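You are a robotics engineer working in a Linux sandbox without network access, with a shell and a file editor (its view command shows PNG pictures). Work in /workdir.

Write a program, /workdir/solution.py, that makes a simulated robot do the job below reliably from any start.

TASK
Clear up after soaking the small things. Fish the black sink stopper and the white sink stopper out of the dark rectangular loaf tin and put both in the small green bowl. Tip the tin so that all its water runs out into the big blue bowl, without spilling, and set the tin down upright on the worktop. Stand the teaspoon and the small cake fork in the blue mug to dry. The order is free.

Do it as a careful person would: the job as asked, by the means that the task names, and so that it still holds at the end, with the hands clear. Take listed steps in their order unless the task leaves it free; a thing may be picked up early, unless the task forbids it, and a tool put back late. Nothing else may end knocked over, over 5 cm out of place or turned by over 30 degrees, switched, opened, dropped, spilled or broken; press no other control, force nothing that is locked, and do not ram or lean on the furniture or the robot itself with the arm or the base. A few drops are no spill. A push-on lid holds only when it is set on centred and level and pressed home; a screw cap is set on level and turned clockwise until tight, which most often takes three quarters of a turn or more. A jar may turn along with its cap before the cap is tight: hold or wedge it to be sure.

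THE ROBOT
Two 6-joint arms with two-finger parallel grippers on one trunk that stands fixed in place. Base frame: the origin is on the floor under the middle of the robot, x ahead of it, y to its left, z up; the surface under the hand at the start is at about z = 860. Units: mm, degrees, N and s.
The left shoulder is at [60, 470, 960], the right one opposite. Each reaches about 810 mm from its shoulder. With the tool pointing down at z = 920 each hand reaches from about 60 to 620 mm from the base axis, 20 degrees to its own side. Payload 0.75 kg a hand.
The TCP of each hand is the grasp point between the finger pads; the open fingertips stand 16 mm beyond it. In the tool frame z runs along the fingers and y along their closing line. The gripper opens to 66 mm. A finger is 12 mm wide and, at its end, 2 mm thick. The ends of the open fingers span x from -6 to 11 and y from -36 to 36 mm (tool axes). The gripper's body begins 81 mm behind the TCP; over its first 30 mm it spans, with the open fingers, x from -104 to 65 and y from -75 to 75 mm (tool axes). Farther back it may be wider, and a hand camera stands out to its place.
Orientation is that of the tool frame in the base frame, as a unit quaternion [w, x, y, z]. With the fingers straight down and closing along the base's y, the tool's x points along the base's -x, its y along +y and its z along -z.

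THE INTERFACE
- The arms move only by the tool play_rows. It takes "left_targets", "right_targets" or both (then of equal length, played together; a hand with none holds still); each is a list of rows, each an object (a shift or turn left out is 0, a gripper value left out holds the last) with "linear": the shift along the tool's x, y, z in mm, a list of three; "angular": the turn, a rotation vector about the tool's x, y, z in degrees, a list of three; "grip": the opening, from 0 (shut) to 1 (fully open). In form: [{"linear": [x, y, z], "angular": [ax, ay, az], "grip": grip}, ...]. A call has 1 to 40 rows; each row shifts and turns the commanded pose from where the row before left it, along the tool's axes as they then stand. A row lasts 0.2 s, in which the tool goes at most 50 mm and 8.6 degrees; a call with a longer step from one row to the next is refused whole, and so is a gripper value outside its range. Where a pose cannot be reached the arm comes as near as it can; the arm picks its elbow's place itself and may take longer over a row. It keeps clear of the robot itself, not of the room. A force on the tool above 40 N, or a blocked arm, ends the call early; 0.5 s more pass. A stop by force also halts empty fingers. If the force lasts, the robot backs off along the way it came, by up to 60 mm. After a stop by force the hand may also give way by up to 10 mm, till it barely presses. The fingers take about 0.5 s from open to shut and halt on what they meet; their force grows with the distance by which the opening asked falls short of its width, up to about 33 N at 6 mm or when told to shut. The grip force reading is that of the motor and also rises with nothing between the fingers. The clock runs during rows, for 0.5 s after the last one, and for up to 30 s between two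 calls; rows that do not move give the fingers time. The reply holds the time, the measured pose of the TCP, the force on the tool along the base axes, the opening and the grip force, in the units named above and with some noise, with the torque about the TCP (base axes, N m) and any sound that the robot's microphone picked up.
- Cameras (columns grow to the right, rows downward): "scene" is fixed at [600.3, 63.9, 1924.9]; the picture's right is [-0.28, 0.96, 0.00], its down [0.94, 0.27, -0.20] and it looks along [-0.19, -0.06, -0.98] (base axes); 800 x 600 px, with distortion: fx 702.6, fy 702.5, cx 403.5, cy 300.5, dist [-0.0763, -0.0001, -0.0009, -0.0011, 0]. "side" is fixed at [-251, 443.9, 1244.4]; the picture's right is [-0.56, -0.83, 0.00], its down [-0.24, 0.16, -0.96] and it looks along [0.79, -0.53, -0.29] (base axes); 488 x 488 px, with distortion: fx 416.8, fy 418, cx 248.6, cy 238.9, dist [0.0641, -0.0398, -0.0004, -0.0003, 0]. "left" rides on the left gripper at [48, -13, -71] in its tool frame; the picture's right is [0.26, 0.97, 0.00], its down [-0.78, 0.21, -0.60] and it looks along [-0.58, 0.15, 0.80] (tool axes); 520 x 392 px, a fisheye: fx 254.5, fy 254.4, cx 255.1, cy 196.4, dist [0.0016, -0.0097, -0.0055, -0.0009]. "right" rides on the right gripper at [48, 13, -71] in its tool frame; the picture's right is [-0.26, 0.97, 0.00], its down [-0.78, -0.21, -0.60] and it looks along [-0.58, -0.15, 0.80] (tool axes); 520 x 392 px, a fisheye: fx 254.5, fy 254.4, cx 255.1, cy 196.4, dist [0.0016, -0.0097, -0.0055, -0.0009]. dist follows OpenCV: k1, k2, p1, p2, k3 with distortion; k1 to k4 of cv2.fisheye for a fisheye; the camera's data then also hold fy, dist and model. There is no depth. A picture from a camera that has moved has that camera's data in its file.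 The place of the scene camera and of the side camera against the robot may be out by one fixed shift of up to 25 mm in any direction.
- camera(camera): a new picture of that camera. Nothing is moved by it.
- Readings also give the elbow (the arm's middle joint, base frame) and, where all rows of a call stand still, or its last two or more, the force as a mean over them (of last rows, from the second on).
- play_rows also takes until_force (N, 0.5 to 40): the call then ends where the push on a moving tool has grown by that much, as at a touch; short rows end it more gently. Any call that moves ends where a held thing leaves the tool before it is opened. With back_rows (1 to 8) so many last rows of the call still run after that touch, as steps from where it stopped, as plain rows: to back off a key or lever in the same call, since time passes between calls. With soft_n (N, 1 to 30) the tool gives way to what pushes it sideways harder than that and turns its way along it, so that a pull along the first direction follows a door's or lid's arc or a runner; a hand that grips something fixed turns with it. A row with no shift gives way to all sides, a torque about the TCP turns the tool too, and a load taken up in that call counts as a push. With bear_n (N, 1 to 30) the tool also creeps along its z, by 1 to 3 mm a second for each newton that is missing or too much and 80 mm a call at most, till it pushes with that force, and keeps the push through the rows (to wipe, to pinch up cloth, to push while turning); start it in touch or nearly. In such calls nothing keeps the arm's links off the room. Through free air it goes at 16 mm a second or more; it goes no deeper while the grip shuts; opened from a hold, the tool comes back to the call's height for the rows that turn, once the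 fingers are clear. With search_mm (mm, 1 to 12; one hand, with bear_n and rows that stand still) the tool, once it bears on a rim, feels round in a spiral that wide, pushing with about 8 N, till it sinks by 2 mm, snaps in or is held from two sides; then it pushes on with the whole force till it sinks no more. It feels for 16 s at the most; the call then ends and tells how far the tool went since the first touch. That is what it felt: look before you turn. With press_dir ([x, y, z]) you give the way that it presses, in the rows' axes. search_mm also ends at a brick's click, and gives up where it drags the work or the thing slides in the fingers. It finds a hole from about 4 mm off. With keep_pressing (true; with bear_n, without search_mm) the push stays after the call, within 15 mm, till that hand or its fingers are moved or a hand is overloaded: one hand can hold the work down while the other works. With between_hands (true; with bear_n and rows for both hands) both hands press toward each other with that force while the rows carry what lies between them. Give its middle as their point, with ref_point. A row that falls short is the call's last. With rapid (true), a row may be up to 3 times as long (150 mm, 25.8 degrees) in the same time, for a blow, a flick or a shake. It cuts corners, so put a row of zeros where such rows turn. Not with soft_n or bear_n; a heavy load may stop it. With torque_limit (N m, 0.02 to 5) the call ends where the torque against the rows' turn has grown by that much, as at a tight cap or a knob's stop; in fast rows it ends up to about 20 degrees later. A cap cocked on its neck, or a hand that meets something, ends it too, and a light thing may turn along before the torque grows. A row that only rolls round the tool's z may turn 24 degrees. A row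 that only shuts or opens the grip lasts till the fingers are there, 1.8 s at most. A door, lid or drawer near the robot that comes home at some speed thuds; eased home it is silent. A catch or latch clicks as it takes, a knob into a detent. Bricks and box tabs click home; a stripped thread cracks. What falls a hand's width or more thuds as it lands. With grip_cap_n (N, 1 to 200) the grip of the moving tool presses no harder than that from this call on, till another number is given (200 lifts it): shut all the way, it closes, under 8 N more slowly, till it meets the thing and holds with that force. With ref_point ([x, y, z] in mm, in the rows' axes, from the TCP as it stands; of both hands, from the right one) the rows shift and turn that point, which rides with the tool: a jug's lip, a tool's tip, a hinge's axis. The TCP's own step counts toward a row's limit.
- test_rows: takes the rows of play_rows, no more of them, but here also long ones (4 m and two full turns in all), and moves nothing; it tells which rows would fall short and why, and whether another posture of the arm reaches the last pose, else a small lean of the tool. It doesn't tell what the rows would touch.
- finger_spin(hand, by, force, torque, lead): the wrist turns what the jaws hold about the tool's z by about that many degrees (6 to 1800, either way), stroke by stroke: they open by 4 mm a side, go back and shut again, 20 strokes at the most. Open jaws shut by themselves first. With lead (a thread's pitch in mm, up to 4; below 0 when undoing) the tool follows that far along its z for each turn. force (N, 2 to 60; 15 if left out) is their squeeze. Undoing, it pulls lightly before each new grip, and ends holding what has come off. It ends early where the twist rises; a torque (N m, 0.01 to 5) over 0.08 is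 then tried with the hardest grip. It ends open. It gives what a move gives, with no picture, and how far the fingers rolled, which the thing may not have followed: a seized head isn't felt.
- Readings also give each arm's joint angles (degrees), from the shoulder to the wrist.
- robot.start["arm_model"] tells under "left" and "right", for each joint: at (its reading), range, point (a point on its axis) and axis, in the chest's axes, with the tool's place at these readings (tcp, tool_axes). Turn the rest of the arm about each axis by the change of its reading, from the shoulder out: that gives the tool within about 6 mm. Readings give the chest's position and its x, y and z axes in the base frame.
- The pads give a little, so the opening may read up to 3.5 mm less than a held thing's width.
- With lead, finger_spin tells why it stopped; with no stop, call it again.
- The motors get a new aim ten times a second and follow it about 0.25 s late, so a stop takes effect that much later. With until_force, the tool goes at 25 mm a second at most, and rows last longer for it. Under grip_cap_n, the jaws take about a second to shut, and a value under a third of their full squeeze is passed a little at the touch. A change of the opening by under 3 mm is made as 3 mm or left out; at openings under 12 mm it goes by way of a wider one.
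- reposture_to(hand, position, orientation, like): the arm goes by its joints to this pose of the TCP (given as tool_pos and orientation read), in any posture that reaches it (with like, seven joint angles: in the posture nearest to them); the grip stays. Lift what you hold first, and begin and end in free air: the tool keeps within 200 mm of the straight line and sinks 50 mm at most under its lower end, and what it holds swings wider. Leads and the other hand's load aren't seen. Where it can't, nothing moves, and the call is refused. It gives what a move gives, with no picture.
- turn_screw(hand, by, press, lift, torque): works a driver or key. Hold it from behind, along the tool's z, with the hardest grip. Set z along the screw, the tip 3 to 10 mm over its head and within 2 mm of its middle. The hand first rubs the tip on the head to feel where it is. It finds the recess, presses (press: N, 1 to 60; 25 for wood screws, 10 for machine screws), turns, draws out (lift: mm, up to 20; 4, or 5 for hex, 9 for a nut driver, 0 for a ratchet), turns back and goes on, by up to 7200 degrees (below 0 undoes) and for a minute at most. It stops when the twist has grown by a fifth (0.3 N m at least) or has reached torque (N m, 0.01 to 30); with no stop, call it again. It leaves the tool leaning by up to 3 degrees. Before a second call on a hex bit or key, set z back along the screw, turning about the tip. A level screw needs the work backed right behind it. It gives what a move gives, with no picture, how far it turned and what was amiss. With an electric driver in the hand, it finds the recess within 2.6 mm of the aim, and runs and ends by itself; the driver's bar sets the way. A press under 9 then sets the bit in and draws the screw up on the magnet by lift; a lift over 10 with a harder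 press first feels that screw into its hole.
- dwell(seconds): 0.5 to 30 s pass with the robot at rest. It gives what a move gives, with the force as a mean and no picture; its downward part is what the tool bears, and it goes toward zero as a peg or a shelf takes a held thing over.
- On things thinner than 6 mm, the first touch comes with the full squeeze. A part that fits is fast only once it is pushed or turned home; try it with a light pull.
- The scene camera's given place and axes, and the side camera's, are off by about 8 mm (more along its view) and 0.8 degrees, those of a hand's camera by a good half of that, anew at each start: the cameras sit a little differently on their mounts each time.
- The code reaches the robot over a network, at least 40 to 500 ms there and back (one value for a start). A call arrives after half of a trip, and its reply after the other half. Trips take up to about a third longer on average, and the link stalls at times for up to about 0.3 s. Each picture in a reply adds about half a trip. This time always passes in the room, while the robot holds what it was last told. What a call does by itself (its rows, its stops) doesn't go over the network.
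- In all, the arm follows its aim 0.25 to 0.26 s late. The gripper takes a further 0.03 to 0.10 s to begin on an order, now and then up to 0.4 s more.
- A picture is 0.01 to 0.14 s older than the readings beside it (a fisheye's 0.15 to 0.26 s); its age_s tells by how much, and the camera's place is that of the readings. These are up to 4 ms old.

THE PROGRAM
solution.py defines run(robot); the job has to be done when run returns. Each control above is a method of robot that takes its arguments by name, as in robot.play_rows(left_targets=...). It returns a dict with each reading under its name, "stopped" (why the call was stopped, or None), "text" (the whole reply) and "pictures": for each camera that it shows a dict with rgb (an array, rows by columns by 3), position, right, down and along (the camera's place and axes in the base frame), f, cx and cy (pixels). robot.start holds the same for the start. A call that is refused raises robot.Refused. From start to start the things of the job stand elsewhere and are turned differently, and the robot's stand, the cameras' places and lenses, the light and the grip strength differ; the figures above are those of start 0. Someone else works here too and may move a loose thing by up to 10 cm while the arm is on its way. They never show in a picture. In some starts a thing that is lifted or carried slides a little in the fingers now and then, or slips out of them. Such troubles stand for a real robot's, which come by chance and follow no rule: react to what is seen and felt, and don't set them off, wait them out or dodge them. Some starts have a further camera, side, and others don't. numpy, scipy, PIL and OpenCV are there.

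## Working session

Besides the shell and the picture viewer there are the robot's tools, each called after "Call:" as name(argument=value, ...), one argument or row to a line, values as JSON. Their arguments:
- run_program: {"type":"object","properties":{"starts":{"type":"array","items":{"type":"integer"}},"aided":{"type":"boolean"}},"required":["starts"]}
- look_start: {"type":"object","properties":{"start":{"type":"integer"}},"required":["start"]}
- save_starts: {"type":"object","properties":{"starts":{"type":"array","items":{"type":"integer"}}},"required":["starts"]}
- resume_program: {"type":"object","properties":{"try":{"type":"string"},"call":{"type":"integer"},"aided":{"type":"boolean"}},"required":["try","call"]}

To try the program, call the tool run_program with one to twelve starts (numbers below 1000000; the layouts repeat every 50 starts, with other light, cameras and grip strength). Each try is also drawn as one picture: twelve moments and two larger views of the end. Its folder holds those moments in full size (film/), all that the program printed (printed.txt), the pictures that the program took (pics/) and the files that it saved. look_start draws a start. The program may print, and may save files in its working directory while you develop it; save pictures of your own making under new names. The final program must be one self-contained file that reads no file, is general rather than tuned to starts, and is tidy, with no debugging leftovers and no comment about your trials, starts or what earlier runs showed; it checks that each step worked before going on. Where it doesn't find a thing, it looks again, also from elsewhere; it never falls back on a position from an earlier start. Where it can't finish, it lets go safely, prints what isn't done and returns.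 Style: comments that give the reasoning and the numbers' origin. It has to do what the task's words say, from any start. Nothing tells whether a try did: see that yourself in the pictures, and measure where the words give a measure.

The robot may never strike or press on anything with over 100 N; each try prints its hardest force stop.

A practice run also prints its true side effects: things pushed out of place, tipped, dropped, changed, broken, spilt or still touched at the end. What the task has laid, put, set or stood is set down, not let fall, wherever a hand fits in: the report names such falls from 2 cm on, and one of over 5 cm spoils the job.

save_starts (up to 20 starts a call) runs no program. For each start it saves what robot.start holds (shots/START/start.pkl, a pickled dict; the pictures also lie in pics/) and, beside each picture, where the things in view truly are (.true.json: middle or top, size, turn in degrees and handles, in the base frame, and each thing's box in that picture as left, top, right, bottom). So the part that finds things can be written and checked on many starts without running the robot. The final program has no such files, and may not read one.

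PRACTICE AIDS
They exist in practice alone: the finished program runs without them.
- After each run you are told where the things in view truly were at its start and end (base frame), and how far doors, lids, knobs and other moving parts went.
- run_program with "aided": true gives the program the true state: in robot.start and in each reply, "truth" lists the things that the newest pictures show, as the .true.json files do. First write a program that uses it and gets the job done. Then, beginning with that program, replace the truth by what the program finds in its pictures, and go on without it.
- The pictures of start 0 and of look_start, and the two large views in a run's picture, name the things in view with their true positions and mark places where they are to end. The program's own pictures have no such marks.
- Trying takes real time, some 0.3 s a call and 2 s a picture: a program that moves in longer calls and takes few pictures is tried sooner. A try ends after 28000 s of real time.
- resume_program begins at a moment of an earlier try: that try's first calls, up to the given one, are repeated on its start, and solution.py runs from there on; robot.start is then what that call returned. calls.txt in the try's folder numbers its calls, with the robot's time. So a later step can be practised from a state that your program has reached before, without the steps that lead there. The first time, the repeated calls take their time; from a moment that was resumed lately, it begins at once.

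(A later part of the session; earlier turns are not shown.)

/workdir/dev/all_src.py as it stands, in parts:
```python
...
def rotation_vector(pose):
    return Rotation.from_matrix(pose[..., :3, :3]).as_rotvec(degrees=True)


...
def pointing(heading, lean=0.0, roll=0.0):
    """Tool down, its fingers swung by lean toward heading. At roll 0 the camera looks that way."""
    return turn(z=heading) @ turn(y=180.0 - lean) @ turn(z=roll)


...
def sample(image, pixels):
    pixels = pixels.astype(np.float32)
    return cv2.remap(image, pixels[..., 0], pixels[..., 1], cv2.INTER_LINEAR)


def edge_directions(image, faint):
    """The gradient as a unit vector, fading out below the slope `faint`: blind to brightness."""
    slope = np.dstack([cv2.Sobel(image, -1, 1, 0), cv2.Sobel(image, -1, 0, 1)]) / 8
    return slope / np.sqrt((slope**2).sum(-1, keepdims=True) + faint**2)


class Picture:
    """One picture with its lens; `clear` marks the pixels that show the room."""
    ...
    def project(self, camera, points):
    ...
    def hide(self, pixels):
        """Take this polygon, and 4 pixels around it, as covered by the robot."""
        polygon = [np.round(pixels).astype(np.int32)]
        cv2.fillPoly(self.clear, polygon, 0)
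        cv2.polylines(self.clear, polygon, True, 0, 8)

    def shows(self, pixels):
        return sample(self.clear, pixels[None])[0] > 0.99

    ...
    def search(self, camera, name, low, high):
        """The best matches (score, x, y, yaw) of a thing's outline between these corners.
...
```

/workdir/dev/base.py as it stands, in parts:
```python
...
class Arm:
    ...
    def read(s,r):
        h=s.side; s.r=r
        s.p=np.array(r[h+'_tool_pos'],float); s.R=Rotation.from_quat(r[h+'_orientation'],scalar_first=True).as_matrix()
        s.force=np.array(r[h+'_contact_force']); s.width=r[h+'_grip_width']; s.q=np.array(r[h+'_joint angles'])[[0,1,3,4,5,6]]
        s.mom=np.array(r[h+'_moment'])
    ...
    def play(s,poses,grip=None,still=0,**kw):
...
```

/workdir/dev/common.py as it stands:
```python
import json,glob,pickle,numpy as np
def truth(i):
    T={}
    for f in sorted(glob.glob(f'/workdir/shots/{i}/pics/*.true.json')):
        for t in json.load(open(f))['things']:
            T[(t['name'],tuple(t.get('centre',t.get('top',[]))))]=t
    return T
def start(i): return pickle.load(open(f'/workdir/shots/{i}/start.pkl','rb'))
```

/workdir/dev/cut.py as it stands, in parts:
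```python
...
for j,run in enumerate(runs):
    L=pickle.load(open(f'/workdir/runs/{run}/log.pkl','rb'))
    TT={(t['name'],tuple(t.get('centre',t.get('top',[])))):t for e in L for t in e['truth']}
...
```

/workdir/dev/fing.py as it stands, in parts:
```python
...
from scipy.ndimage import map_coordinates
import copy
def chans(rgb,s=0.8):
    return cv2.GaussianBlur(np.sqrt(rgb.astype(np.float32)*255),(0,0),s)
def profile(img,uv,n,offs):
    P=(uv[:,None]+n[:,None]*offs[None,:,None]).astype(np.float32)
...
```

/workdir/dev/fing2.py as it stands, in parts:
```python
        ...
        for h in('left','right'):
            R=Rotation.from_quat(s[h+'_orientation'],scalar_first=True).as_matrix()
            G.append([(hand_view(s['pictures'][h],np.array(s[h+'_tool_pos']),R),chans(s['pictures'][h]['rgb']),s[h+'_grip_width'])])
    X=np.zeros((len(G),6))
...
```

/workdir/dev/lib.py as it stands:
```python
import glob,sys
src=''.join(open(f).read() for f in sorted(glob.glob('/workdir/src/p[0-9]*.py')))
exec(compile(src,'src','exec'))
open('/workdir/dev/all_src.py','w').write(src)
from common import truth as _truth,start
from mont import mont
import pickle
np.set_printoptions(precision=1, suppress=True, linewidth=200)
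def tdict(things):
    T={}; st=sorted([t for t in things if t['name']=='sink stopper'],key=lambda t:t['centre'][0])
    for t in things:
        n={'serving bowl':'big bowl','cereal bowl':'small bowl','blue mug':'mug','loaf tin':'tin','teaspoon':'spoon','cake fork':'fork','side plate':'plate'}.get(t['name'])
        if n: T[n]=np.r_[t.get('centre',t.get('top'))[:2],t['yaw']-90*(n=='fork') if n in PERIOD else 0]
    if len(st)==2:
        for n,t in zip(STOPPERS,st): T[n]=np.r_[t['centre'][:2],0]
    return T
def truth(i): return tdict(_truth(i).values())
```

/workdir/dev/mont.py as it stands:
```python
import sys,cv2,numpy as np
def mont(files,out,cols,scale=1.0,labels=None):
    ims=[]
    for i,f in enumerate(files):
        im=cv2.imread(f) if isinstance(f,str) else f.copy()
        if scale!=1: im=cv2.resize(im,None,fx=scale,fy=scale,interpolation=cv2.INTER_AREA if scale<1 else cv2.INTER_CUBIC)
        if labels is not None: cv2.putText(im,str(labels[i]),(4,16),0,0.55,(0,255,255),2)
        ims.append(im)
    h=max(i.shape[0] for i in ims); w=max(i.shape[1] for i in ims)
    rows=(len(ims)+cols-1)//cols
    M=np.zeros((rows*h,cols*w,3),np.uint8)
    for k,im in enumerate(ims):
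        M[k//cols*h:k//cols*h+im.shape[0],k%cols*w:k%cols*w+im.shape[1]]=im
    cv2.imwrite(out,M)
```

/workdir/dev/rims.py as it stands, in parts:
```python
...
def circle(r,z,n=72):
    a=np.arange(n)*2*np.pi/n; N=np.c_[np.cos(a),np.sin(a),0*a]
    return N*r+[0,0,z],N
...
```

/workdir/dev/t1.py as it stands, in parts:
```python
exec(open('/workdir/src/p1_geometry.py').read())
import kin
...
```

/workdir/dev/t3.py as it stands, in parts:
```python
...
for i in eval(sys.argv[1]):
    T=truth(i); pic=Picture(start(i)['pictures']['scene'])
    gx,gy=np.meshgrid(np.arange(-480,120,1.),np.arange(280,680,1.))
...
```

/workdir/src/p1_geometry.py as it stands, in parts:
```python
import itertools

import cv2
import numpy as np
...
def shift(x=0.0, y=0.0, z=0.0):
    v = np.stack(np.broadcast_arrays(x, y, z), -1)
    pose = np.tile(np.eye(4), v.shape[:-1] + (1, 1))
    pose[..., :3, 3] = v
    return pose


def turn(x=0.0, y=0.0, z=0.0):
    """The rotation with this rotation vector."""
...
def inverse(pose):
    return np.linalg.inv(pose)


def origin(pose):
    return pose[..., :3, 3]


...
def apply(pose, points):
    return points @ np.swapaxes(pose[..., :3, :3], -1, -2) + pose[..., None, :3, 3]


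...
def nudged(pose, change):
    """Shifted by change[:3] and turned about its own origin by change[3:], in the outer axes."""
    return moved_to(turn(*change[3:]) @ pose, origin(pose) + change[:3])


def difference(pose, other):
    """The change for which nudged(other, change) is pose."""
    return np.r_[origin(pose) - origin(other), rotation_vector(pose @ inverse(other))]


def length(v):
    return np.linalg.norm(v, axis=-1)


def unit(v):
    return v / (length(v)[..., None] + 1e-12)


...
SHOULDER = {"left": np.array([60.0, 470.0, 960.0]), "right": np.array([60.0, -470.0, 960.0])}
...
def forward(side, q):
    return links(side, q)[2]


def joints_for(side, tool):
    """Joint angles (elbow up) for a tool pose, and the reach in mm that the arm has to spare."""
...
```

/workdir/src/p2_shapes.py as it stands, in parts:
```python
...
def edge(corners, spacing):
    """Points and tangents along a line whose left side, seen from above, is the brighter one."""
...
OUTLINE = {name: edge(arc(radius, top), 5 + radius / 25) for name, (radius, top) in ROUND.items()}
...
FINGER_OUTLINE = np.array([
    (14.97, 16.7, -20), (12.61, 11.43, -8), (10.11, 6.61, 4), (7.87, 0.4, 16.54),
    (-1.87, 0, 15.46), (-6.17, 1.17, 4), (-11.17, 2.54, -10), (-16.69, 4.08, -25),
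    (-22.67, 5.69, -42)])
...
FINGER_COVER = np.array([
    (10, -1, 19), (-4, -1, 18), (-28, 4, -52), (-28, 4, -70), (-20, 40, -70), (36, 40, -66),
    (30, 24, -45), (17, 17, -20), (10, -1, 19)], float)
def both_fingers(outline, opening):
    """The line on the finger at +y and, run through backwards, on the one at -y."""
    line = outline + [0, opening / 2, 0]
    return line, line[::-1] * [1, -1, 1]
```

View /workdir/dev/z.png

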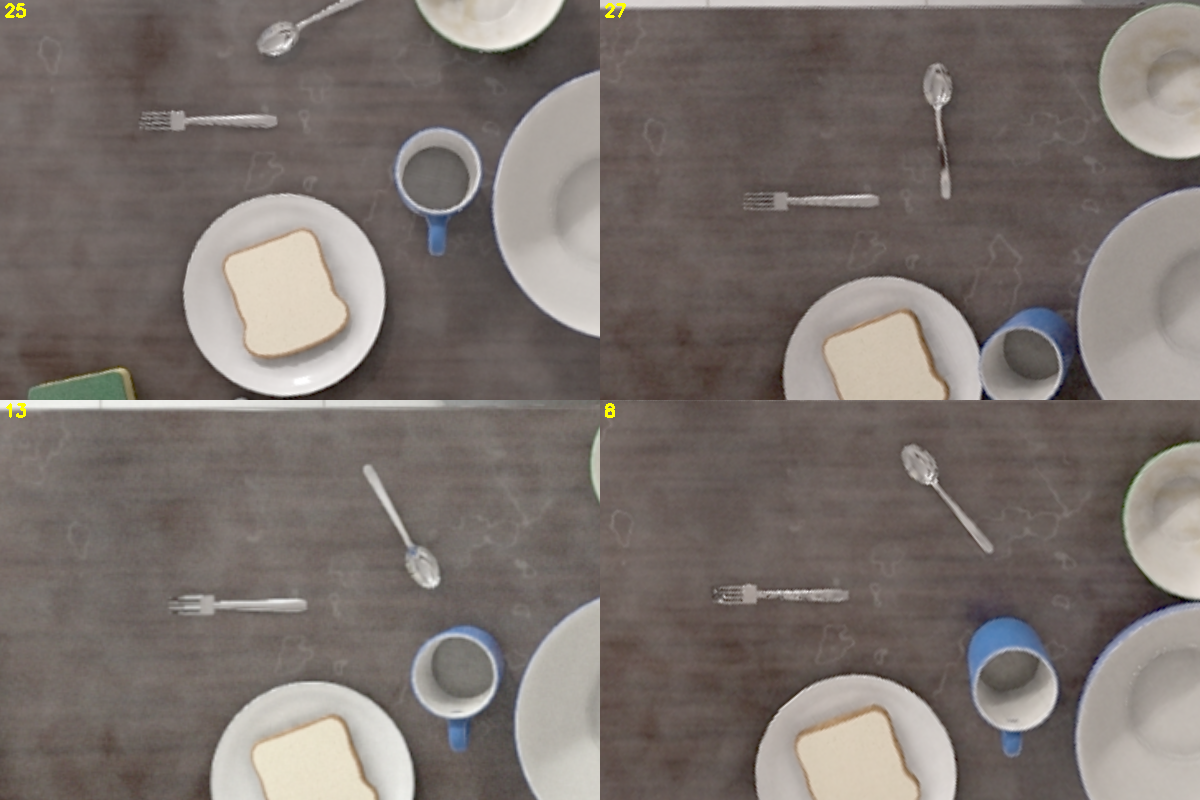

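```bash
cd /workdir/runs; grep -h -i -o "\[['\"].*\]$" */printed.txt | sort | uniq -c | sort -rn | head -8 | cut -c1-700; grep -h STOP */printed.txt | sort | uniq -c | cut -c1-500 | head; head -c 1500 005_start3/calls.txt
```

```text
      1 ['scene', 'right', 'left', 'side']
      1 ['Refused', 'start']
      1 STOP stopped in row 3 (right hand): the arm was blocked; the commanded pose is now the measured one
1 2.9 s play_rows
2 3.3 s camera
3 5.3 s play_rows
4 5.7 s camera
5 7.3 s play_rows
6 7.7 s camera
7 9.3 s play_rows
8 9.7 s camera
9 11.7 s play_rows
10 15.3 s play_rows
11 18.4 s play_rows
12 18.7 s camera
13 20.8 s play_rows
14 21.1 s camera
15 22.8 s play_rows
16 23.1 s camera
17 24.8 s play_rows
18 25.1 s camera
19 26.8 s play_rows
20 30.3 s play_rows
21 30.6 s camera
22 33.5 s play_rows
23 33.8 s camera
24 35.8 s play_rows
25 36.1 s camera
26 37.8 s play_rows
27 38.1 s camera
28 42.2 s play_rows
29 42.6 s camera
30 46.4 s play_rows
31 46.8 s camera
32 49.0 s play_rows
33 49.3 s camera
34 51.6 s play_rows
35 52.0 s camera
36 53.2 s play_rows
37 53.5 s camera
38 55.1 s play_rows
39 55.4 s camera
40 61.0 s play_rows
41 61.3 s camera
42 65.1 s play_rows
43 65.5 s camera
44 68.8 s play_rows
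45 69.1 s camera
46 75.2 s play_rows
47 75.5 s camera
48 78.7 s play_rows
49 82.0 s play_rows
50 82.4 s camera
51 84.2 s play_rows
52 84.6 s camera
53 86.7 s play_rows
54 87.0 s camera
55 89.9 s play_rows
56 90.2 s camera
57 94.6 s play_rows
58 95.0 s camera
59 99.4 s play_rows
60 99.8 s camera
61 101.6 s play_rows
62 102.0 s camera
63 103.6 s play_rows
64 104.0 s camera
65 105.8 s play_rows
66 106.1 s camera
67 112.3 s play_rows
68 112.7 s camera
```

```bash
cd /workdir/src
python - <<'E'
s=open('p2_shapes.py').read()
s=s.replace('''    """The line on the finger at +y and, run through backwards, on the one at -y."""
    line = outline + [0, opening / 2, 0]
    return line, line[::-1] * [1, -1, 1]
''','''    """The line on either finger, run so that the camera sees the room on its left."""
    line = outline + [0, opening / 2, 0]
    return line[::-1], line * [1, -1, 1]
''')
open('p2_shapes.py','w').write(s)
s=open('p1_geometry.py').read()
s=s.replace("import itertools\n\n","import copy\nimport itertools\n\n")
open('p1_geometry.py','w').write(s)
E
cat > p4_world.py <<'E'
# ---------------------------------------------------------------------------------------------
# What is known of the room. The cameras and the arms are each off by a centimetre and some
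# degrees, so their errors are estimated along with the things' places, in one Kalman filter
# that is fed with the edges of the things, whose sizes and heights are known.
# ---------------------------------------------------------------------------------------------


class Estimate:
    """Mean and covariance of named groups of unknowns."""

    def __init__(self):
        self.slots, self.mean, self.cov = {}, np.zeros(0), np.zeros((0, 0))

    def __getitem__(self, name):
        return self.mean[self.slots[name]]

    def __contains__(self, name):
        return name in self.slots

    def fade(self, name, keep, spread):
        """Keep this share of a group's value and let it wander by `spread`."""
        i = self.slots[name]
        self.mean[i] *= keep
        self.cov[i] *= keep
        self.cov[:, i] *= keep
        self.cov[i, i] += np.square(spread)

    def put(self, name, value, spread):
        """Set a group anew, unrelated to all the others."""
        if name not in self:
            self.slots[name] = len(self.mean) + np.arange(len(value))
            self.mean, self.cov = np.pad(self.mean, (0, len(value))), np.pad(self.cov, (0, len(value)))
        self.fade(name, 0, spread)
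        self.mean[self.slots[name]] = value

    def at(self, mean):
        other = copy.copy(self)
        other.mean = mean
        return other

    def fitted(self, picture, draw, names):
        """The estimate after matching edges, and for each edge point whether it was found.

        draw(estimate) gives the pixels of the edge points and of a step along each edge. It
        depends on the groups in `names`. The unknowns u count standard deviations.
        """
        root = np.linalg.cholesky(self.cov)

        def outline(u):
            pixels, ahead = draw(self.at(self.mean + root @ u))
            return pixels, unit(ahead - pixels)[:, ::-1] * [1, -1]

        def slopes(u):
            mean = self.mean + root @ u
            used = np.concatenate([self.slots[name] for name in names])
            here = draw(self.at(mean))[0]
            steps = [draw(self.at(mean + step))[0] - here for step in 0.01 * np.eye(len(mean))[used]]
            return np.stack(steps, -1) / 0.01 @ root[used]

        # Edges are only caught from a few pixels off. So first try a grid, 3 pixels fine and 3
        # deviations wide, along the three ways in which the drawing is most likely to be off.
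        u = np.zeros(len(self.mean))
        (pixels, normals), slope = outline(u), slopes(u)
        across = np.einsum("pi,piu->pu", normals, slope)
        _, spreads, ways = np.linalg.svd(across / np.sqrt(len(pixels)), full_matrices=False)
        counts = np.minimum(np.ceil(spreads[:3]), 12).astype(int)
        grid = np.array(list(itertools.product(*[np.linspace(-3, 3, 2 * n + 1) for n in counts])))
        field = edge_directions(cv2.GaussianBlur(picture.tone, (0, 0), 1.5), 1.5)
        tried = pixels + np.einsum("piw,gw->gpi", slope @ ways[:3].T, grid)
        score = (sample(field * picture.clear[..., None], tried) * normals).sum(-1).clip(0).mean(-1)
        u = grid[np.argmax(score - 0.004 * (grid**2).sum(1))] @ ways[:3]

        slope = slopes(u)
        for reach in (7, 5, 3, 2):
            pixels, normals = outline(u)
            offsets, strengths = picture.edges(pixels, normals, reach)
            across = np.einsum("pi,piu->pu", normals, slope)
            seen = offsets + across @ u
            for _ in range(4):
                # Cauchy weights drop stray edges. An edge point counts as good to 1 pixel, though
                # it scatters less, since its neighbours share its bias.
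                misses = seen - across @ u
                weights = strengths / (1 + (3 * misses / reach)**2)
                information = np.eye(len(u)) + across.T @ (weights[:, None] * across)
                u = np.linalg.solve(information, across.T @ (weights * seen))
        result = copy.deepcopy(self)
        result.mean = self.mean + root @ u
        result.cov = root @ np.linalg.solve(information, root.T)
        return result, (np.abs(misses) < 1.5) & (strengths > 0.15)


def placed(place):
    return shift(place[0], place[1]) @ turn(z=place[2])


class World:
    # What the joint offsets leave unexplained of a hand's pose (mm, degrees): flex and play.
    FLEX = np.array([1.5, 1.5, 1.5, 0.35, 0.35, 0.35])

    def __init__(self, start):
        self.known = Estimate()
        self.mount, self.last_joints = {}, {}
        # The spreads are those that the robot's description gives for its cameras and joints.
        self.known.put("scene", np.zeros(6), [16, 16, 18, 0.8, 0.8, 0.8])
        for side in SHOULDER:
            self.mount[side] = inverse(read_pose(start, side)) @ Picture(start["pictures"][side]).given
            self.last_joints[side] = joints_for(side, read_pose(start, side))[0]
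            self.known.put((side, "mount"), np.zeros(6), [5, 3, 5, 0.4, 0.4, 0.4])
            self.known.put((side, "joints"), np.zeros(6), [1.3, 1.3, 1.3, 4, 4, 4])
            self.known.put((side, "foot"), np.zeros(3), [2.5, 2.5, 2.5])
            self.known.put((side, "flex"), np.zeros(6), self.FLEX)

    def __getitem__(self, name):
        """A thing's pose on the worktop, at z = 0."""
        return placed(self.known[name])

    def things(self):
        return [name for name in OUTLINE if name in self.known]

    def true_tool(self, side, q, known=None):
        known = known or self.known
        tool = nudged(forward(side, q + known[side, "joints"]), known[side, "flex"])
        return shift(*known[side, "foot"]) @ tool

    def read_joints(self, side, tool):
        """The joint readings at which the tool truly has this pose, and the reach to spare."""
        tool = nudged(shift(*-self.known[side, "foot"]) @ tool, -self.known[side, "flex"])
        q, spare = joints_for(side, tool)
        return q - self.known[side, "joints"], spare

    def arm_moved(self, side, q):
        """Flex that was seen in one posture says little of a posture 40 degrees away."""
        keep = np.exp(-length(q - self.last_joints[side]) / 40 - 0.02)
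        self.known.fade((side, "flex"), keep, self.FLEX * np.sqrt(1 - keep**2))
        self.last_joints[side] = q

    def lens(self, side, known=None):
        """The hand camera's pose in its tool frame."""
        return nudged(self.mount[side], (known or self.known)[side, "mount"])

    def camera(self, name, picture, known=None):
        known = known or self.known
        if name not in SHOULDER:
            return nudged(picture.given, known[name])
        q = joints_for(name, picture.given @ inverse(self.mount[name]))[0]
        return self.true_tool(name, q, known) @ self.lens(name, known)

    def fit_mount(self, side, picture, opening):
        """Learn how the camera sits on the hand from the fingers' silhouettes."""
        edges = np.concatenate([edge(line, 3) for line in both_fingers(FINGER_OUTLINE, opening)])

        def draw(known):
            return picture.project(self.lens(side, known), np.cumsum(edges, 1).swapaxes(0, 1))

        known, found = self.known.fitted(picture, draw, [(side, "mount")])
        if found.mean() > 0.6:
            self.known = known
        return found.mean()

    def fit_things(self, camera, picture, known, names):
        """The estimate after this picture, and those of the things that it bears out.

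        A thing that has been moved or is covered matches in few points. It is left out.
        """
        pose = self.camera(camera, picture, known)
        edges = {}
        for name in names:
            points = apply(placed(known[name]), OUTLINE[name][:, 0])
            # From flatter than 17 degrees a rim can't be told from the wall below it.
            good = picture.shows(picture.project(pose, points)) & (unit(origin(pose) - points)[:, 2] > 0.3)
            if good.mean() > 0.3:
                edges[name] = np.cumsum(OUTLINE[name][good], 1).swapaxes(0, 1)

        def draw(trial):
            points = [apply(placed(trial[name]), edges[name]) for name in edges]
            return picture.project(self.camera(camera, picture, trial), np.concatenate(points, 1))

        own = [camera] if camera not in SHOULDER else [
            (camera, group) for group in ("mount", "joints", "foot", "flex")]
        while edges:
            result, found = known.fitted(picture, draw, own + list(edges))
            parts = np.split(found, np.cumsum([e.shape[1] for e in edges.values()])[:-1])
            good = {name: edges[name] for name, part in zip(edges, parts) if part.mean() > 0.5}
            if len(good) == len(edges):
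                return result, list(edges)
            edges = good
        return known, []


def read_pose(reply, side):
    pose = shift(*reply[side + "_tool_pos"])
    pose[:3, :3] = Rotation.from_quat(np.roll(reply[side + "_orientation"], -1)).as_matrix()
    return pose


E
cat > /workdir/dev/t4.py <<'E'
from lib import *
import time
np.set_printoptions(precision=1)
for run in sys.argv[1:]:
    L=pickle.load(open(f'/workdir/runs/{run}/log.pkl','rb')); st=start(int(run.split('start')[1])); W=World(st)
    for i in (0,2,4,6):
        e=L[i]; s=W.fit_mount(e['cam'],Picture(e['pic']),e['arms'][e['cam']]['w']); print(e['cam'],'%.2f'%s,W.known[e['cam'],'mount'],np.sqrt(np.diag(W.known.cov))[W.known.slots[e['cam'],'mount']])
    T=tdict(L[8]['truth']); pic=Picture(L[8]['pic'])
    for n in OUTLINE:
        f=pic.search(pic.given,n,(220,-600),(760,560))
        if n in T: f=f[length(f[:,1:3]-T[n][:2])<50]
        W.known.put(n,f[0,1:],[30,30,4])
    # things were placed with the given camera; fit
    W.known,seen=W.fit_things('scene',pic,W.known,W.things()); print(seen,W.known['scene'])
    err=lambda:' '.join('%s(%.0f,%.0f)'%(n[:3],*(W.known[n][:2]-T[n][:2])) for n in W.things() if n in T)
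    print(err())
    for i in list(range(9,16))+list(range(22,28)):
        e=L[i]; side=e['cam']; pic=Picture(e['pic']); a=e['arms'][side]; t0=time.time()
        W.arm_moved(side,a['q'])
        for l in both_fingers(FINGER_COVER,a['w']): pic.hide(pic.project(W.lens(side),edge(l,6)[:,0]))
        b=W.true_tool(side,a['q'])
        W.known,seen=W.fit_things(side,pic,W.known,W.things())
        print(i,side[0],'jump',difference(W.true_tool(side,a['q']),b),'dq',W.known[side,'joints'],[s[:2] for s in seen],'%.1fs'%(time.time()-t0))
    print(err())
E
cd ../dev; python t4.py 005_start2 005_start8; python -c "
import pickle,numpy as np; np.set_printoptions(precision=1,suppress=True); print(pickle.load(open('fing3.pkl','rb'))[1][[4,5,8,9]])"
```

```text
left 0.89 [ 3.8 -2.   3.8 -0.2  0.1  0.3] [0.3 0.5 0.4 0.2 0.3 0.2]
left 0.72 [ 3.9 -1.9  3.6 -0.2  0.1  0.3] [0.2 0.4 0.3 0.2 0.2 0.2]
right 1.00 [ 0.2 -1.8 -0.4  0.  -0.2 -0. ] [0.3 0.4 0.4 0.2 0.2 0.2]
right 0.91 [ 0.2 -1.7 -0.5  0.  -0.2 -0. ] [0.2 0.3 0.3 0.2 0.2 0.1]
['big bowl', 'small bowl', 'mug', 'plate', 'tin', 'black stopper', 'white stopper', 'spoon', 'fork'] [ 0.8  6.7 -5.7 -0.4 -0.1  0.1]
big(11,5) sma(14,6) mug(11,7) tin(12,3) bla(13,4) whi(12,4) spo(12,8) for(11,7)
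9 l jump [ 2.7  7.8 -2.6 -0.3  2.1  2.3] dq [-1.4  0.4  0.   1.5  1.1  1.3] ['bi', 'sm', 'ti', 'bl', 'wh'] 0.2s
10 l jump [-1.1 -2.4  1.7  0.   0.2  0.3] dq [-1.3  0.4 -0.3  1.6  1.6  1.8] ['ti', 'bl', 'wh'] 0.0s
11 l jump [-0.6 -0.4 -0.2  0.1 -0.1  0. ] dq [-1.2  0.3 -0.2  1.5  1.5  1.9] ['bi', 'ti', 'bl', 'wh'] 0.0s
12 l jump [ 0.3 -0.2  0.3 -0.1  0.4  0.1] dq [-1.2  0.4 -0.3  1.6  1.7  1.9] ['bi', 'sm', 'mu', 'ti', 'bl', 'wh', 'sp', 'fo'] 0.1s
13 l jump [-1.  -0.2 -0.8  0.1 -0.2 -0.2] dq [-1.1  0.4 -0.3  1.6  1.7  1.9] ['bi', 'sm', 'mu', 'ti', 'bl', 'wh', 'sp', 'fo'] 0.1s
14 l jump [-0.1 -0.4 -0.6  0.2  0.2 -0.1] dq [-1.   0.4 -0.3  1.5  1.8  2. ] ['bi', 'sm', 'mu', 'pl', 'ti', 'sp', 'fo'] 0.1s
15 l jump [-0.1  3.1 -2.   0.4  0.1  0.4] dq [-1.2  0.   1.4  1.6  0.2  1.8] ['bi', 'pl'] 0.1s
22 r jump [-2.8  5.4 -1.5  0.2  1.1 -0.6] dq [ 0.4  0.5 -0.3  0.8  0.5  1.1] ['mu', 'pl', 'sp', 'fo'] 0.4s
23 r jump [ 0.2 -1.   0.4 -0.1 -0.2  0.1] dq [ 0.3  0.4 -0.1  0.8  0.3  0.8] ['mu', 'pl', 'fo'] 0.0s
24 r jump [-0.8  0.4  0.7 -0.1 -0.1  0.2] dq [0.3 0.3 0.1 0.6 0.2 0.8] ['pl', 'fo'] 0.1s
25 r jump [-1.1  0.5  0.6  0.1  0.  -0.1] dq [0.3 0.1 0.2 0.7 0.3 0.8] ['fo'] 0.1s
26 r jump [ 1.9 -1.6 -0.2 -0.4  0.1 -0. ] dq [0.1 0.1 0.2 0.7 0.4 0.6] ['mu', 'pl'] 0.1s
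27 r jump [ 0.1 -0.6 -0.8 -0.5  0.1  0. ] dq [-0.   0.2  0.2  0.6  0.6  0.4] ['mu', 'pl'] 0.1s
big(-4,-1) sma(-2,-1) mug(-4,2) tin(-3,-2) bla(-3,-2) whi(-3,-1) spo(-2,3) for(-3,3)
left 0.95 [-6.6  1.6  8.9 -0.1 -0.1  0.9] [0.2 0.4 0.3 0.2 0.2 0.2]
left 0.59 [-6.6  1.6  8.9 -0.1 -0.1  0.9] [0.2 0.4 0.3 0.2 0.2 0.2]
right 0.99 [-8.6  1.8  1.3  0.3 -0.2 -0.1] [0.2 0.3 0.3 0.2 0.2 0.1]
right 0.95 [-8.6  2.   1.3  0.4 -0.2 -0.1] [0.2 0.3 0.3 0.1 0.2 0.1]
['big bowl', 'small bowl', 'mug', 'plate', 'tin', 'black stopper', 'white stopper', 'spoon', 'fork'] [-1.2  3.1 11.9 -0.4  0.   0.3]
big(-15,-17) sma(-14,-17) mug(-14,-16) tin(-15,-19) bla(-14,-18) whi(-15,-18) spo(-13,-16) for(-13,-16)
9 l jump [ -4.2 -16.9   3.5  -1.2  -2.4   0.5] dq [ 2.  -0.6  0.1 -0.1 -2.1  2.4] ['bi', 'sm', 'ti', 'bl', 'wh', 'sp'] 0.2s
10 l jump [-0.8  2.5  1.9  0.2  0.2 -0.1] dq [ 1.7 -0.7  0.3 -0.1 -2.   2. ] ['ti', 'bl', 'wh'] 0.0s
11 l jump [ 1.2  2.6 -1.3  0.1 -0.1 -0.2] dq [ 1.3 -0.4 -0.1 -0.1 -1.8  1.3] ['bi', 'ti', 'bl', 'wh'] 0.1s
12 l jump [-0.2  4.4 -0.  -0.  -0.   0.2] dq [ 1.2 -0.7  0.2 -0.1 -2.   1.5] ['bi', 'sm', 'mu', 'ti', 'bl', 'sp', 'fo'] 0.2s
13 l jump [ 4.2  4.3  0.8  0.  -0.2 -0.1] dq [ 0.9 -0.9  0.5 -0.1 -2.1  1.1] ['bi', 'sm', 'mu', 'pl', 'ti', 'wh', 'sp', 'fo'] 0.1s
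14 l jump [ 0.7  3.2  0.6  0.2 -0.1 -0. ] dq [ 0.7 -0.9  0.6  0.  -2.1  0.8] ['bi', 'sm', 'mu', 'pl', 'ti', 'fo'] 0.1s
15 l jump [-1.1 -3.5  0.6 -0.6 -0.2 -1. ] dq [ 1.1 -0.7 -1.1 -0.2 -0.4  1.5] ['bi', 'sm', 'mu', 'pl'] 0.1s
22 r jump [ 4.3  5.   0.2  0.1 -3.3 -5.7] dq [ 0.9 -0.1  0.1 -2.2 -2.2  5.9] ['mu', 'pl', 'sp', 'fo'] 0.3s
23 r jump [-1.1  1.1 -0.6  0.1 -0.5 -0.1] dq [ 1.  -0.2  0.4 -2.4 -2.7  6.1] ['mu', 'pl', 'sp', 'fo'] 0.0s
24 r jump [ 0.6  0.3  0.9 -0.  -0.4  0.2] dq [ 1.1 -0.2  0.3 -2.5 -2.8  6. ] ['pl', 'fo'] 0.1s
25 r jump [-0.7 -0.4  1.2  0.5  0.2 -0.3] dq [ 1.  -0.2  0.4 -2.3 -2.8  5.9] ['sp', 'fo'] 0.0s
26 r jump [ 2.6  0.8 -1.3 -0.2 -0.2 -0.1] dq [ 0.8 -0.1  0.4 -2.3 -2.9  5.8] ['mu', 'pl', 'sp'] 0.1s
27 r jump [ 1.8  0.7  0.  -0.2 -0.1  0.1] dq [ 0.8  0.1  0.2 -2.3 -2.8  5.7] ['mu', 'pl', 'sp'] 0.1s
big(6,-5) sma(7,-5) mug(6,-3) tin(6,-6) bla(7,-6) whi(7,-5) spo(8,-3) for(8,-2)
[[ 2.9 -1.8  3.2  0.1  0.3  0.4]
 [-1.1 -0.5 -1.2  0.3 -0.1  0.4]
 [-5.5 -2.3  2.9  0.  -0.  -0.1]
 [-8.2  1.8  2.1  0.4 -0.3 -0.2]]
```

```bash
cd /workdir/dev; cat > t5.py <<'E'
from lib import *
ims=[]
for run in sys.argv[1:]:
    L=pickle.load(open(f'/workdir/runs/{run}/log.pkl','rb')); st=start(int(run.split('start')[1]))
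    for i in (0,1,2,3,4,5,6,7):
        W=World(st); e=L[i]; pic=Picture(e['pic']); w=e['arms'][e['cam']]['w']; s=W.fit_mount(e['cam'],pic,w); print(e['cam'],w,'%.2f'%s,W.known[e['cam'],'mount'])
        if i<4:
            im=np.sqrt(pic.rgb*255).astype(np.uint8)[...,::-1].copy()
            for l in both_fingers(FINGER_OUTLINE,w):
                for p in pic.project(W.lens(e['cam']),edge(l,3)[:,0]): cv2.circle(im,tuple(int(round(a)) for a in p),1,(0,0,255),-1)
            ims.append(im)
mont(ims,'z.png',4,.95)
E
python t5.py 005_start2 005_start8
```

```text
left 65.9 0.89 [ 3.8 -2.   3.8 -0.2  0.1  0.3]
left 65.9 0.85 [ 1.6  0.9  9.3 -0.4 -0.1  0.6]
left 48.1 0.80 [ 1.5 -0.1  8.1 -0.2  0.1  0.2]
left 30.0 0.97 [ 3.7 -2.2  3.4 -0.2  0.2  0.1]
right 65.9 1.00 [ 0.2 -1.8 -0.4  0.  -0.2 -0. ]
right 65.9 0.96 [ 0.3 -1.8 -0.4  0.  -0.2 -0.1]
right 48.1 0.89 [ 0.2 -1.7 -0.9  0.  -0.1  0. ]
right 30.0 0.95 [ 0.1 -1.6 -1.   0.  -0.   0.1]
left 66.0 0.95 [-6.6  1.6  8.9 -0.1 -0.1  0.9]
left 66.0 0.84 [-4.9 -2.4  2.2 -0.1 -0.  -0.1]
left 48.0 0.86 [-6.6  0.7  8.3 -0.1 -0.1  0.7]
left 30.0 0.84 [-6.7 -0.5  6.5  0.1  0.2  0.3]
right 66.0 0.99 [-8.6  1.8  1.3  0.3 -0.2 -0.1]
right 66.0 0.97 [-8.5  1.8  1.2  0.3 -0.3 -0.1]
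right 48.0 0.93 [-8.6  2.   1.1  0.4 -0.2 -0.1]
right 30.0 0.97 [-8.7  2.   1.   0.4 -0.1 -0. ]
```

View /workdir/dev/z.png

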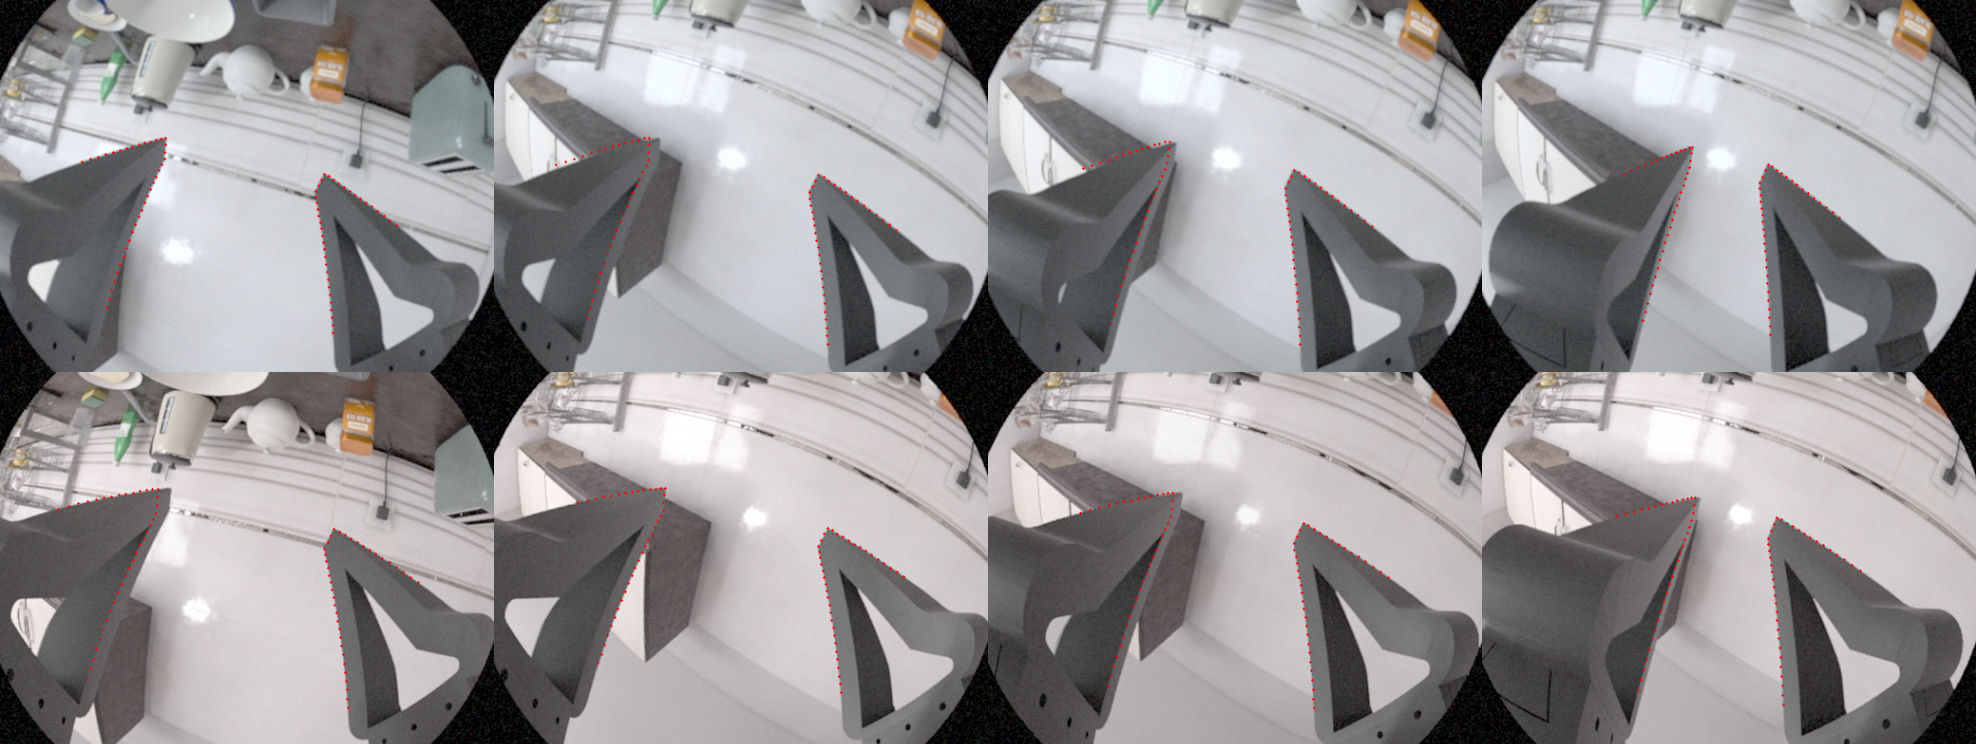

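```bash
cd /workdir/src
python - <<'E'
s=open('p4_world.py').read()
s=s.replace("def fitted(self, picture, draw, names):","def fitted(self, picture, draw, names, faint=1.5):")
s=s.replace("(0, 0), 1.5), 1.5)","(0, 0), 1.5), faint)")
s=s.replace('''        known, found = self.known.fitted(picture, draw, [(side, "mount")])
''','''        # Against the wall the silhouette is far stronger than the edges within the fingers.
        known, found = self.known.fitted(picture, draw, [(side, "mount")], faint=15.0)
''')
open('p4_world.py','w').write(s)
E
cat > p5_arm.py <<'E'
# ---------------------------------------------------------------------------------------------
# Moving an arm. Poses are true poses in the room; the World turns them into the arm's own terms.
# ---------------------------------------------------------------------------------------------

FULL_OPENING = 66.0


class Setback(Exception):
    """A step did not work out; it may be tried again."""


def between(first, last, shares):
    change = difference(last, first)
    return np.array([nudged(first, change * share) for share in shares])


class Arm:
    def __init__(self, robot, world, side):
        self.robot, self.world, self.side = robot, world, side
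        self.take(robot.start)
        self.command = self.reading  # the pose that the next row starts from
        self.trim = np.zeros(6)  # what is added to the aims to make up for sag and friction

    def take(self, reply):
        self.reply = reply
        self.reading = read_pose(reply, self.side)
        self.q = joints_for(self.side, self.reading)[0]
        self.opening = reply[self.side + "_grip_width"]
        self.world.arm_moved(self.side, self.q)

    @property
    def tool(self):
        return self.world.true_tool(self.side, self.q)

    def play(self, aims, opening=None, rest=0, **options):
        """Run through these poses (in the arm's own terms), one a row, and rest for some rows."""
        aims = list(aims)
        aims += [aims[-1] if aims else self.command] * rest
        for first in range(0, len(aims), 40):
            rows, before = [], self.command
            for aim in aims[first:first + 40]:
                step = inverse(before) @ aim
                rows.append({"linear": origin(step).tolist(), "angular": rotation_vector(step).tolist()})
                before = aim
            if opening is not None:
                rows[0]["grip"] = opening / FULL_OPENING
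            reply = self.robot.play_rows(**{self.side + "_targets": rows}, **options)
            self.take(reply)
            self.command = before
            if reply["stopped"] or "commanded pose is now" in reply["text"]:
                self.command, self.trim = self.reading, np.zeros(6)
                raise Setback(f"the {self.side} arm stopped: {reply['stopped']}")

    def follow(self, joints, speed, spin, **options):
        """Run along finely spaced joint angles at up to speed mm/s and spin degrees/s."""
        path = np.array([nudged(pose, self.trim) for pose in forward(self.side, joints)])
        lead = difference(self.command, path[0])  # a changed trim is blended in on the way
        path = np.array([nudged(p, lead * s) for p, s in zip(path, np.linspace(1, 0, len(path)))])
        steps = np.array([difference(b, a) for a, b in zip(path, path[1:])])
        times = np.r_[0, np.cumsum(np.maximum(length(steps[:, :3]) / speed, length(steps[:, 3:]) / spin) + 1e-6)]
        # Rows last 0.2 s. The first and last three are shorter, for a soft start and stop.
        count = int(np.ceil(times[-1] / 0.2)) + 3
        pace = np.minimum(np.minimum(np.arange(count), np.arange(count)[::-1]) + 0.7, 3.7)
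        at = np.interp(np.cumsum(pace) / pace.sum() * times[-1], times, np.arange(len(path)))
        index = np.minimum(at.astype(int), len(steps) - 1)
        self.play([nudged(path[i], steps[i] * (a - i)) for i, a in zip(index, at)], **options)

    def aimed(self):
        """The joint readings that the arm was last meant to reach."""
        return joints_for(self.side, nudged(self.command, -self.trim))[0]

    def swing(self, pose, speed=200.0, spin=38.0, **options):
        """Go to a pose by turning each joint evenly."""
        goal = self.world.read_joints(self.side, pose)[0]
        self.follow(np.linspace(self.aimed(), goal, 30), speed, spin, **options)

    def glide(self, poses, speed=100.0, spin=25.0, **options):
        """Go in straight lines through one pose or several."""
        poses = [self.world.true_tool(self.side, self.aimed()), *np.reshape(poses, (-1, 4, 4))]
        path = [between(a, b, np.linspace(0, 1, 9)) for a, b in zip(poses, poses[1:])]
        self.follow(self.world.read_joints(self.side, np.concatenate(path))[0], speed, spin, **options)

    def grip(self, opening, **options):
        self.play([], opening=opening, rest=2, **options)

    def picture(self):
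        picture = Picture(self.robot.camera(camera=self.side)["pictures"][self.side])
        for line in both_fingers(FINGER_COVER, self.opening):
            picture.hide(picture.project(self.world.lens(self.side), edge(line, 6)[:, 0]))
        return picture


E
cat > /workdir/dev/build.sh <<'E'
#!/bin/bash
# build.sh extra.py : library parts 1..N plus an experiment
cd /workdir; cat src/p[0-9]*.py ${1:+dev/$1} > solution.py; python -m py_compile solution.py && wc -l solution.py
E
chmod +x /workdir/dev/build.sh
cat > /workdir/dev/e1.py <<'E'
np.set_printoptions(precision=1, suppress=True, linewidth=200)
def show(a,tag=''):
    r=a.reply; h=a.side
    print('%-8s'%tag,'t%.0f'%r['t'],'p',origin(a.reading),'lag',difference(a.reading,a.command),'F',r[h+'_contact_force'],'w',a.opening,[l for l in r['text'].split('\n') if not l.startswith(('t:','left','right','chest'))])
def run(robot):
    W=World(robot.start); a=Arm(robot,W,'left')
    P=lambda z,x=480,y=330,l=0:shift(x,y,z)@pointing(-18,l)
    a.swing(P(1150)); show(a,'swing')
    a.glide(P(1080)); show(a,'dn100')
    a.play([],rest=3); show(a,'rest')
    a.glide(P(1050),speed=30); show(a,'dn30')
    a.glide(P(1030),speed=10); show(a,'dn10')
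    for z in (1027,1024,1021,1024,1027,1030,1033,1036,1039,1036,1033,1030,1020):
        a.glide(P(z),speed=30); show(a,'z%d'%z)
    a.glide(P(1080),speed=60); show(a,'up')
    a.glide(P(1020),speed=60); show(a,'dn60')
    for d in (2,4,6,3,0,-10):
        a.glide(P(1020,480+d,330+d),speed=30); show(a,'xy%d'%d)
    a.glide(P(1150),speed=60); show(a,'up')
    try: a.glide(P(1150,700),speed=60); show(a,'far')
    except Setback as e: print(e); show(a)
    try: a.play([shift(15*k)@a.command for k in range(1,5)]); show(a,'short')
    except Setback as e: print(e); show(a)
E
cd ../dev; python t5.py 005_start2 005_start8 005_start3 005_start10 | grep left; ./build.sh e1.py
```

```text
left 65.9 0.89 [ 3.8 -2.   3.8 -0.2  0.1  0.3]
left 65.9 0.76 [ 3.8 -2.2  3.5 -0.2  0.1  0.1]
left 48.1 0.80 [ 1.5 -0.1  8.1 -0.2  0.1  0.2]
left 30.0 0.97 [ 3.7 -2.2  3.4 -0.2  0.2  0.1]
left 66.0 0.89 [-5.  -2.2  2.2  0.   0.1 -0. ]
left 66.0 0.84 [-4.9 -2.4  2.2 -0.1 -0.  -0.1]
left 48.0 0.86 [-6.6  0.7  8.3 -0.1 -0.1  0.7]
left 30.0 0.84 [-6.7 -0.5  6.5  0.1  0.2  0.3]
left 65.9 0.92 [  3.9   0.2 -10.4  -0.1   0.2  -0.1]
left 65.9 0.88 [  4.1   0.2 -10.5  -0.    0.1  -0.1]
left 48.1 0.80 [  4.    0.  -10.8  -0.1   0.2  -0.2]
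left 30.0 0.89 [ 1.2  2.1 -3.7 -0.   0.2  0.2]
left 66.0 0.92 [ 6.9  1.2 -9.5 -0.4 -0.2  0.1]
left 66.0 0.77 [ 6.8  1.1 -9.8 -0.3 -0.1  0. ]
left 48.0 0.84 [ 4.1  3.7 -3.  -0.4 -0.2  0.5]
left 30.0 0.86 [ 3.7  3.  -2.9 -0.2  0.   0.3]
623 solution.py
```

Call:
run_program(
  starts=[0],
  aided=true,
)

```text
start 0: the program ran to its end; ended at 53 s after 29 calls; force stops 0; side effects: none; picture: runs/006_start0/film.png
truly, at the start (base frame, mm): sink stopper middle [480.0, 330.0, 877.0], turned -90.0 degrees; cereal bowl middle [364.0, 133.0, 894.0], turned 78.0 degrees; sink stopper middle [580.0, 330.0, 877.0], turned -90.0 degrees; loaf tin middle [530.0, 330.0, 895.0], turned 0.0 degrees; serving bowl middle [595.0, 120.0, 910.0], turned -90.0 degrees; dark worktop top [660.0, 100.0, 860.0], turned -90.0 degrees; teaspoon middle [420.0, -183.0, 867.0], turned -72.0 degrees; blue mug top [550.0, -60.0, 867.0], turned 0.0 degrees; cake fork middle [490.0, -289.0, 863.0], turned 0.0 degrees; tumbler middle [430.0, -650.0, 906.0], turned -90.0 degrees
truly, at the end (base frame, mm): sink stopper middle [480.0, 330.0, 877.0], turned -90.0 degrees; cereal bowl middle [364.0, 133.0, 894.0], turned 78.0 degrees; sink stopper middle [580.0, 330.0, 877.0], turned -90.0 degrees; loaf tin middle [530.0, 330.0, 895.0], turned 0.0 degrees; serving bowl middle [595.0, 120.0, 910.0], turned -90.0 degrees; dark worktop top [660.0, 100.0, 860.0], turned -90.0 degrees; teaspoon middle [420.0, -183.0, 867.0], turned -72.0 degrees; blue mug top [550.0, -60.0, 867.0], turned 0.0 degrees; cake fork middle [490.0, -289.0, 863.0], turned 0.0 degrees; lid middle [845.0, 410.0, 967.0], turned -82.0 degrees; tea tin middle [845.0, 410.0, 916.0], turned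 -82.0 degrees; tumbler middle [430.0, -650.0, 906.0], turned -90.0 degrees; toaster browning dial middle [662.0, 700.0, 898.0], turned to 100.0 degrees (shut 0.0, open 250.0); teapot lid middle [921.0, 193.0, 989.0], turned 70.0 degrees; sugar bowl lid middle [950.0, 380.0, 936.0], turned -90.0 degrees; teapot middle [920.0, 190.0, 919.0], turned 70.0 degrees
truly, parts that move: toaster browning dial turns from 0 (shut) to 250 (open) degrees: 100 at the start, 100 to 100 on the way, 100 at the end
1.6   0.2] F [19.9, -7.8, 5.7] w 66.1 []
z1024    t15 p [ 482.   330.3 1013.3] lag [  2.    0.3 -10.7   0.1   1.6   0.2] F [20.7, -6.2, 5.6] w 66.1 []
z1021    t16 p [ 481.6  330.3 1010.5] lag [  1.6   0.3 -10.5   0.1   1.6   0.2] F [18.0, -4.4, 3.7] w 66.1 []
z1024    t18 p [ 480.9  330.3 1010.8] lag [  0.9   0.3 -13.2   0.2   1.7   0.2] F [9.0, -2.1, -2.5] w 66.1 []
z1027    t19 p [ 480.1  330.6 1011.3] lag [  0.1   0.6 -15.7   0.2   1.9   0.2] F [3.3, -1.7, -6.9] w 66.1 []
z1030    t21 p [ 480.   330.5 1014.6] lag [ -0.    0.5 -15.4   0.2   2.1   0.1] F [-1.6, 1.2, -8.8] w 66.1 []
z1033    t22 p [ 479.9  330.4 1017. ] lag [ -0.1   0.4 -16.    0.2   2.1   0.1] F [-1.7, -0.3, -8.5] w 66.1 []
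z1036    t24 p [ 480.2  330.7 1022.2] lag [  0.2   0.7 -13.8   0.2   1.9   0.2] F [0.0, -0.4, -7.0] w 66.1 []
z1039    t25 p [ 480.   330.4 1025.2] lag [ -0.    0.4 -13.8   0.2   1.9   0.2] F [-3.4, 0.3, -8.2] w 66.1 []
z1036    t26 p [ 480.8  330.1 1025.7] lag [  0.8   0.1 -10.3   0.1   1.5   0.2] F [9.3, -3.0, 1.9] w 66.1 []
z1033    t28 p [ 482.4  329.7 1025.3] lag [ 2.4 -0.3 -7.7 -0.   1.2  0.1] F [16.3, -5.8, 6.6] w 66.1 []
z1030    t29 p [ 481.8  329.8 1022.5] lag [ 1.8 -0.2 -7.5 -0.   1.3  0.1] F [15.4, -4.5, 6.1] w 66.1 []
z1020    t31 p [ 481.6  329.9 1012.4] lag [ 1.6 -0.1 -7.6 -0.   1.2  0.1] F [15.9, -4.4, 5.6] w 66.1 []
up       t34 p [ 479.3  330.5 1074.8] lag [-0.7  0.5 -5.2 -0.1  0.8  0.1] F [-14.1, 4.2, -10.1] w 66.1 []
dn60     t36 p [ 482.2  329.8 1014. ] lag [ 2.2 -0.2 -6.  -0.1  0.9  0.1] F [14.7, -4.2, 5.7] w 66.1 []
xy2      t37 p [ 482.2  330.5 1013.7] lag [ 0.2 -1.5 -6.3 -0.1  0.9  0.1] F [2.1, -2.0, 0.9] w 66.1 []
xy4      t39 p [ 483.1  332.7 1013.9] lag [-0.9 -1.3 -6.1 -0.1  0.9  0.1] F [2.1, -1.9, -0.8] w 66.1 []
xy6      t40 p [ 484.8  335.7 1015.6] lag [-1.2 -0.3 -4.4 -0.2  0.8  0.1] F [-13.6, 3.3, -8.0] w 66.1 []
xy3      t42 p [ 485.   335.6 1015.8] lag [ 2.   2.6 -4.2 -0.2  0.7  0.1] F [7.3, -1.5, 2.8] w 66.1 []
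xy0      t43 p [ 483.1  331.9 1014.8] lag [ 3.1  1.9 -5.2 -0.1  0.9  0.1] F [15.0, -3.9, 5.8] w 66.1 []
xy-10    t45 p [ 473.9  321.3 1008.2] lag [  3.9   1.3 -11.8   0.2   1.7   0.1] F [20.4, -6.9, 4.6] w 66.1 []
up       t49 p [ 480.2  331.  1150.2] lag [ 0.2  1.   0.2 -0.3  0.1  0.2] F [-24.7, 7.4, -19.5] w 66.1 []
far      t52 p [ 566.6  358.8 1070.3] lag [-2.   0.1  0.3 -0.4  0.6  0.2] F [-4.3, 0.7, 1.6] w 66.1 []
short    t53 p [ 567.1  359.  1070.1] lag [-61.5   0.3   0.1  -0.4   0.5   0.2] F [-5.0, 1.1, 3.5] w 66.1 []
```

```bash
cd /workdir; head -8 runs/006_start0/printed.txt
```

```text
swing    t2 p [ 478.6  331.1 1151. ] lag [-1.4  1.1  1.  -0.2  0.1  0.3] F [-19.5, 5.3, -12.0] w 66.1 []
dn100    t4 p [ 483.8  329.7 1067.4] lag [  3.8  -0.3 -12.6   0.3   1.7   0.1] F [23.4, -8.5, 9.3] w 66.1 []
rest     t6 p [ 483.8  329.7 1067.5] lag [  3.8  -0.3 -12.5   0.3   1.7   0.1] F [20.9, -7.3, 7.3] w 66.1 []
dn30     t8 p [ 483.1  330.2 1038.2] lag [  3.1   0.2 -11.8   0.2   1.8   0.1] F [22.0, -6.9, 6.8] w 66.1 []
dn10     t12 p [ 483.   330.  1017.9] lag [  3.    0.  -12.1   0.1   1.6   0.2] F [19.7, -5.9, 6.2] w 66.1 []
z1027    t13 p [ 482.5  329.8 1015.7] lag [  2.5  -0.2 -11.3   0.1   1.6   0.2] F [19.9, -7.8, 5.7] w 66.1 []
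z1024    t15 p [ 482.   330.3 1013.3] lag [  2.    0.3 -10.7   0.1   1.6   0.2] F [20.7, -6.2, 5.6] w 66.1 []
z1021    t16 p [ 481.6  330.3 1010.5] lag [  1.6   0.3 -10.5   0.1   1.6   0.2] F [18.0, -4.4, 3.7] w 66.1 []
```

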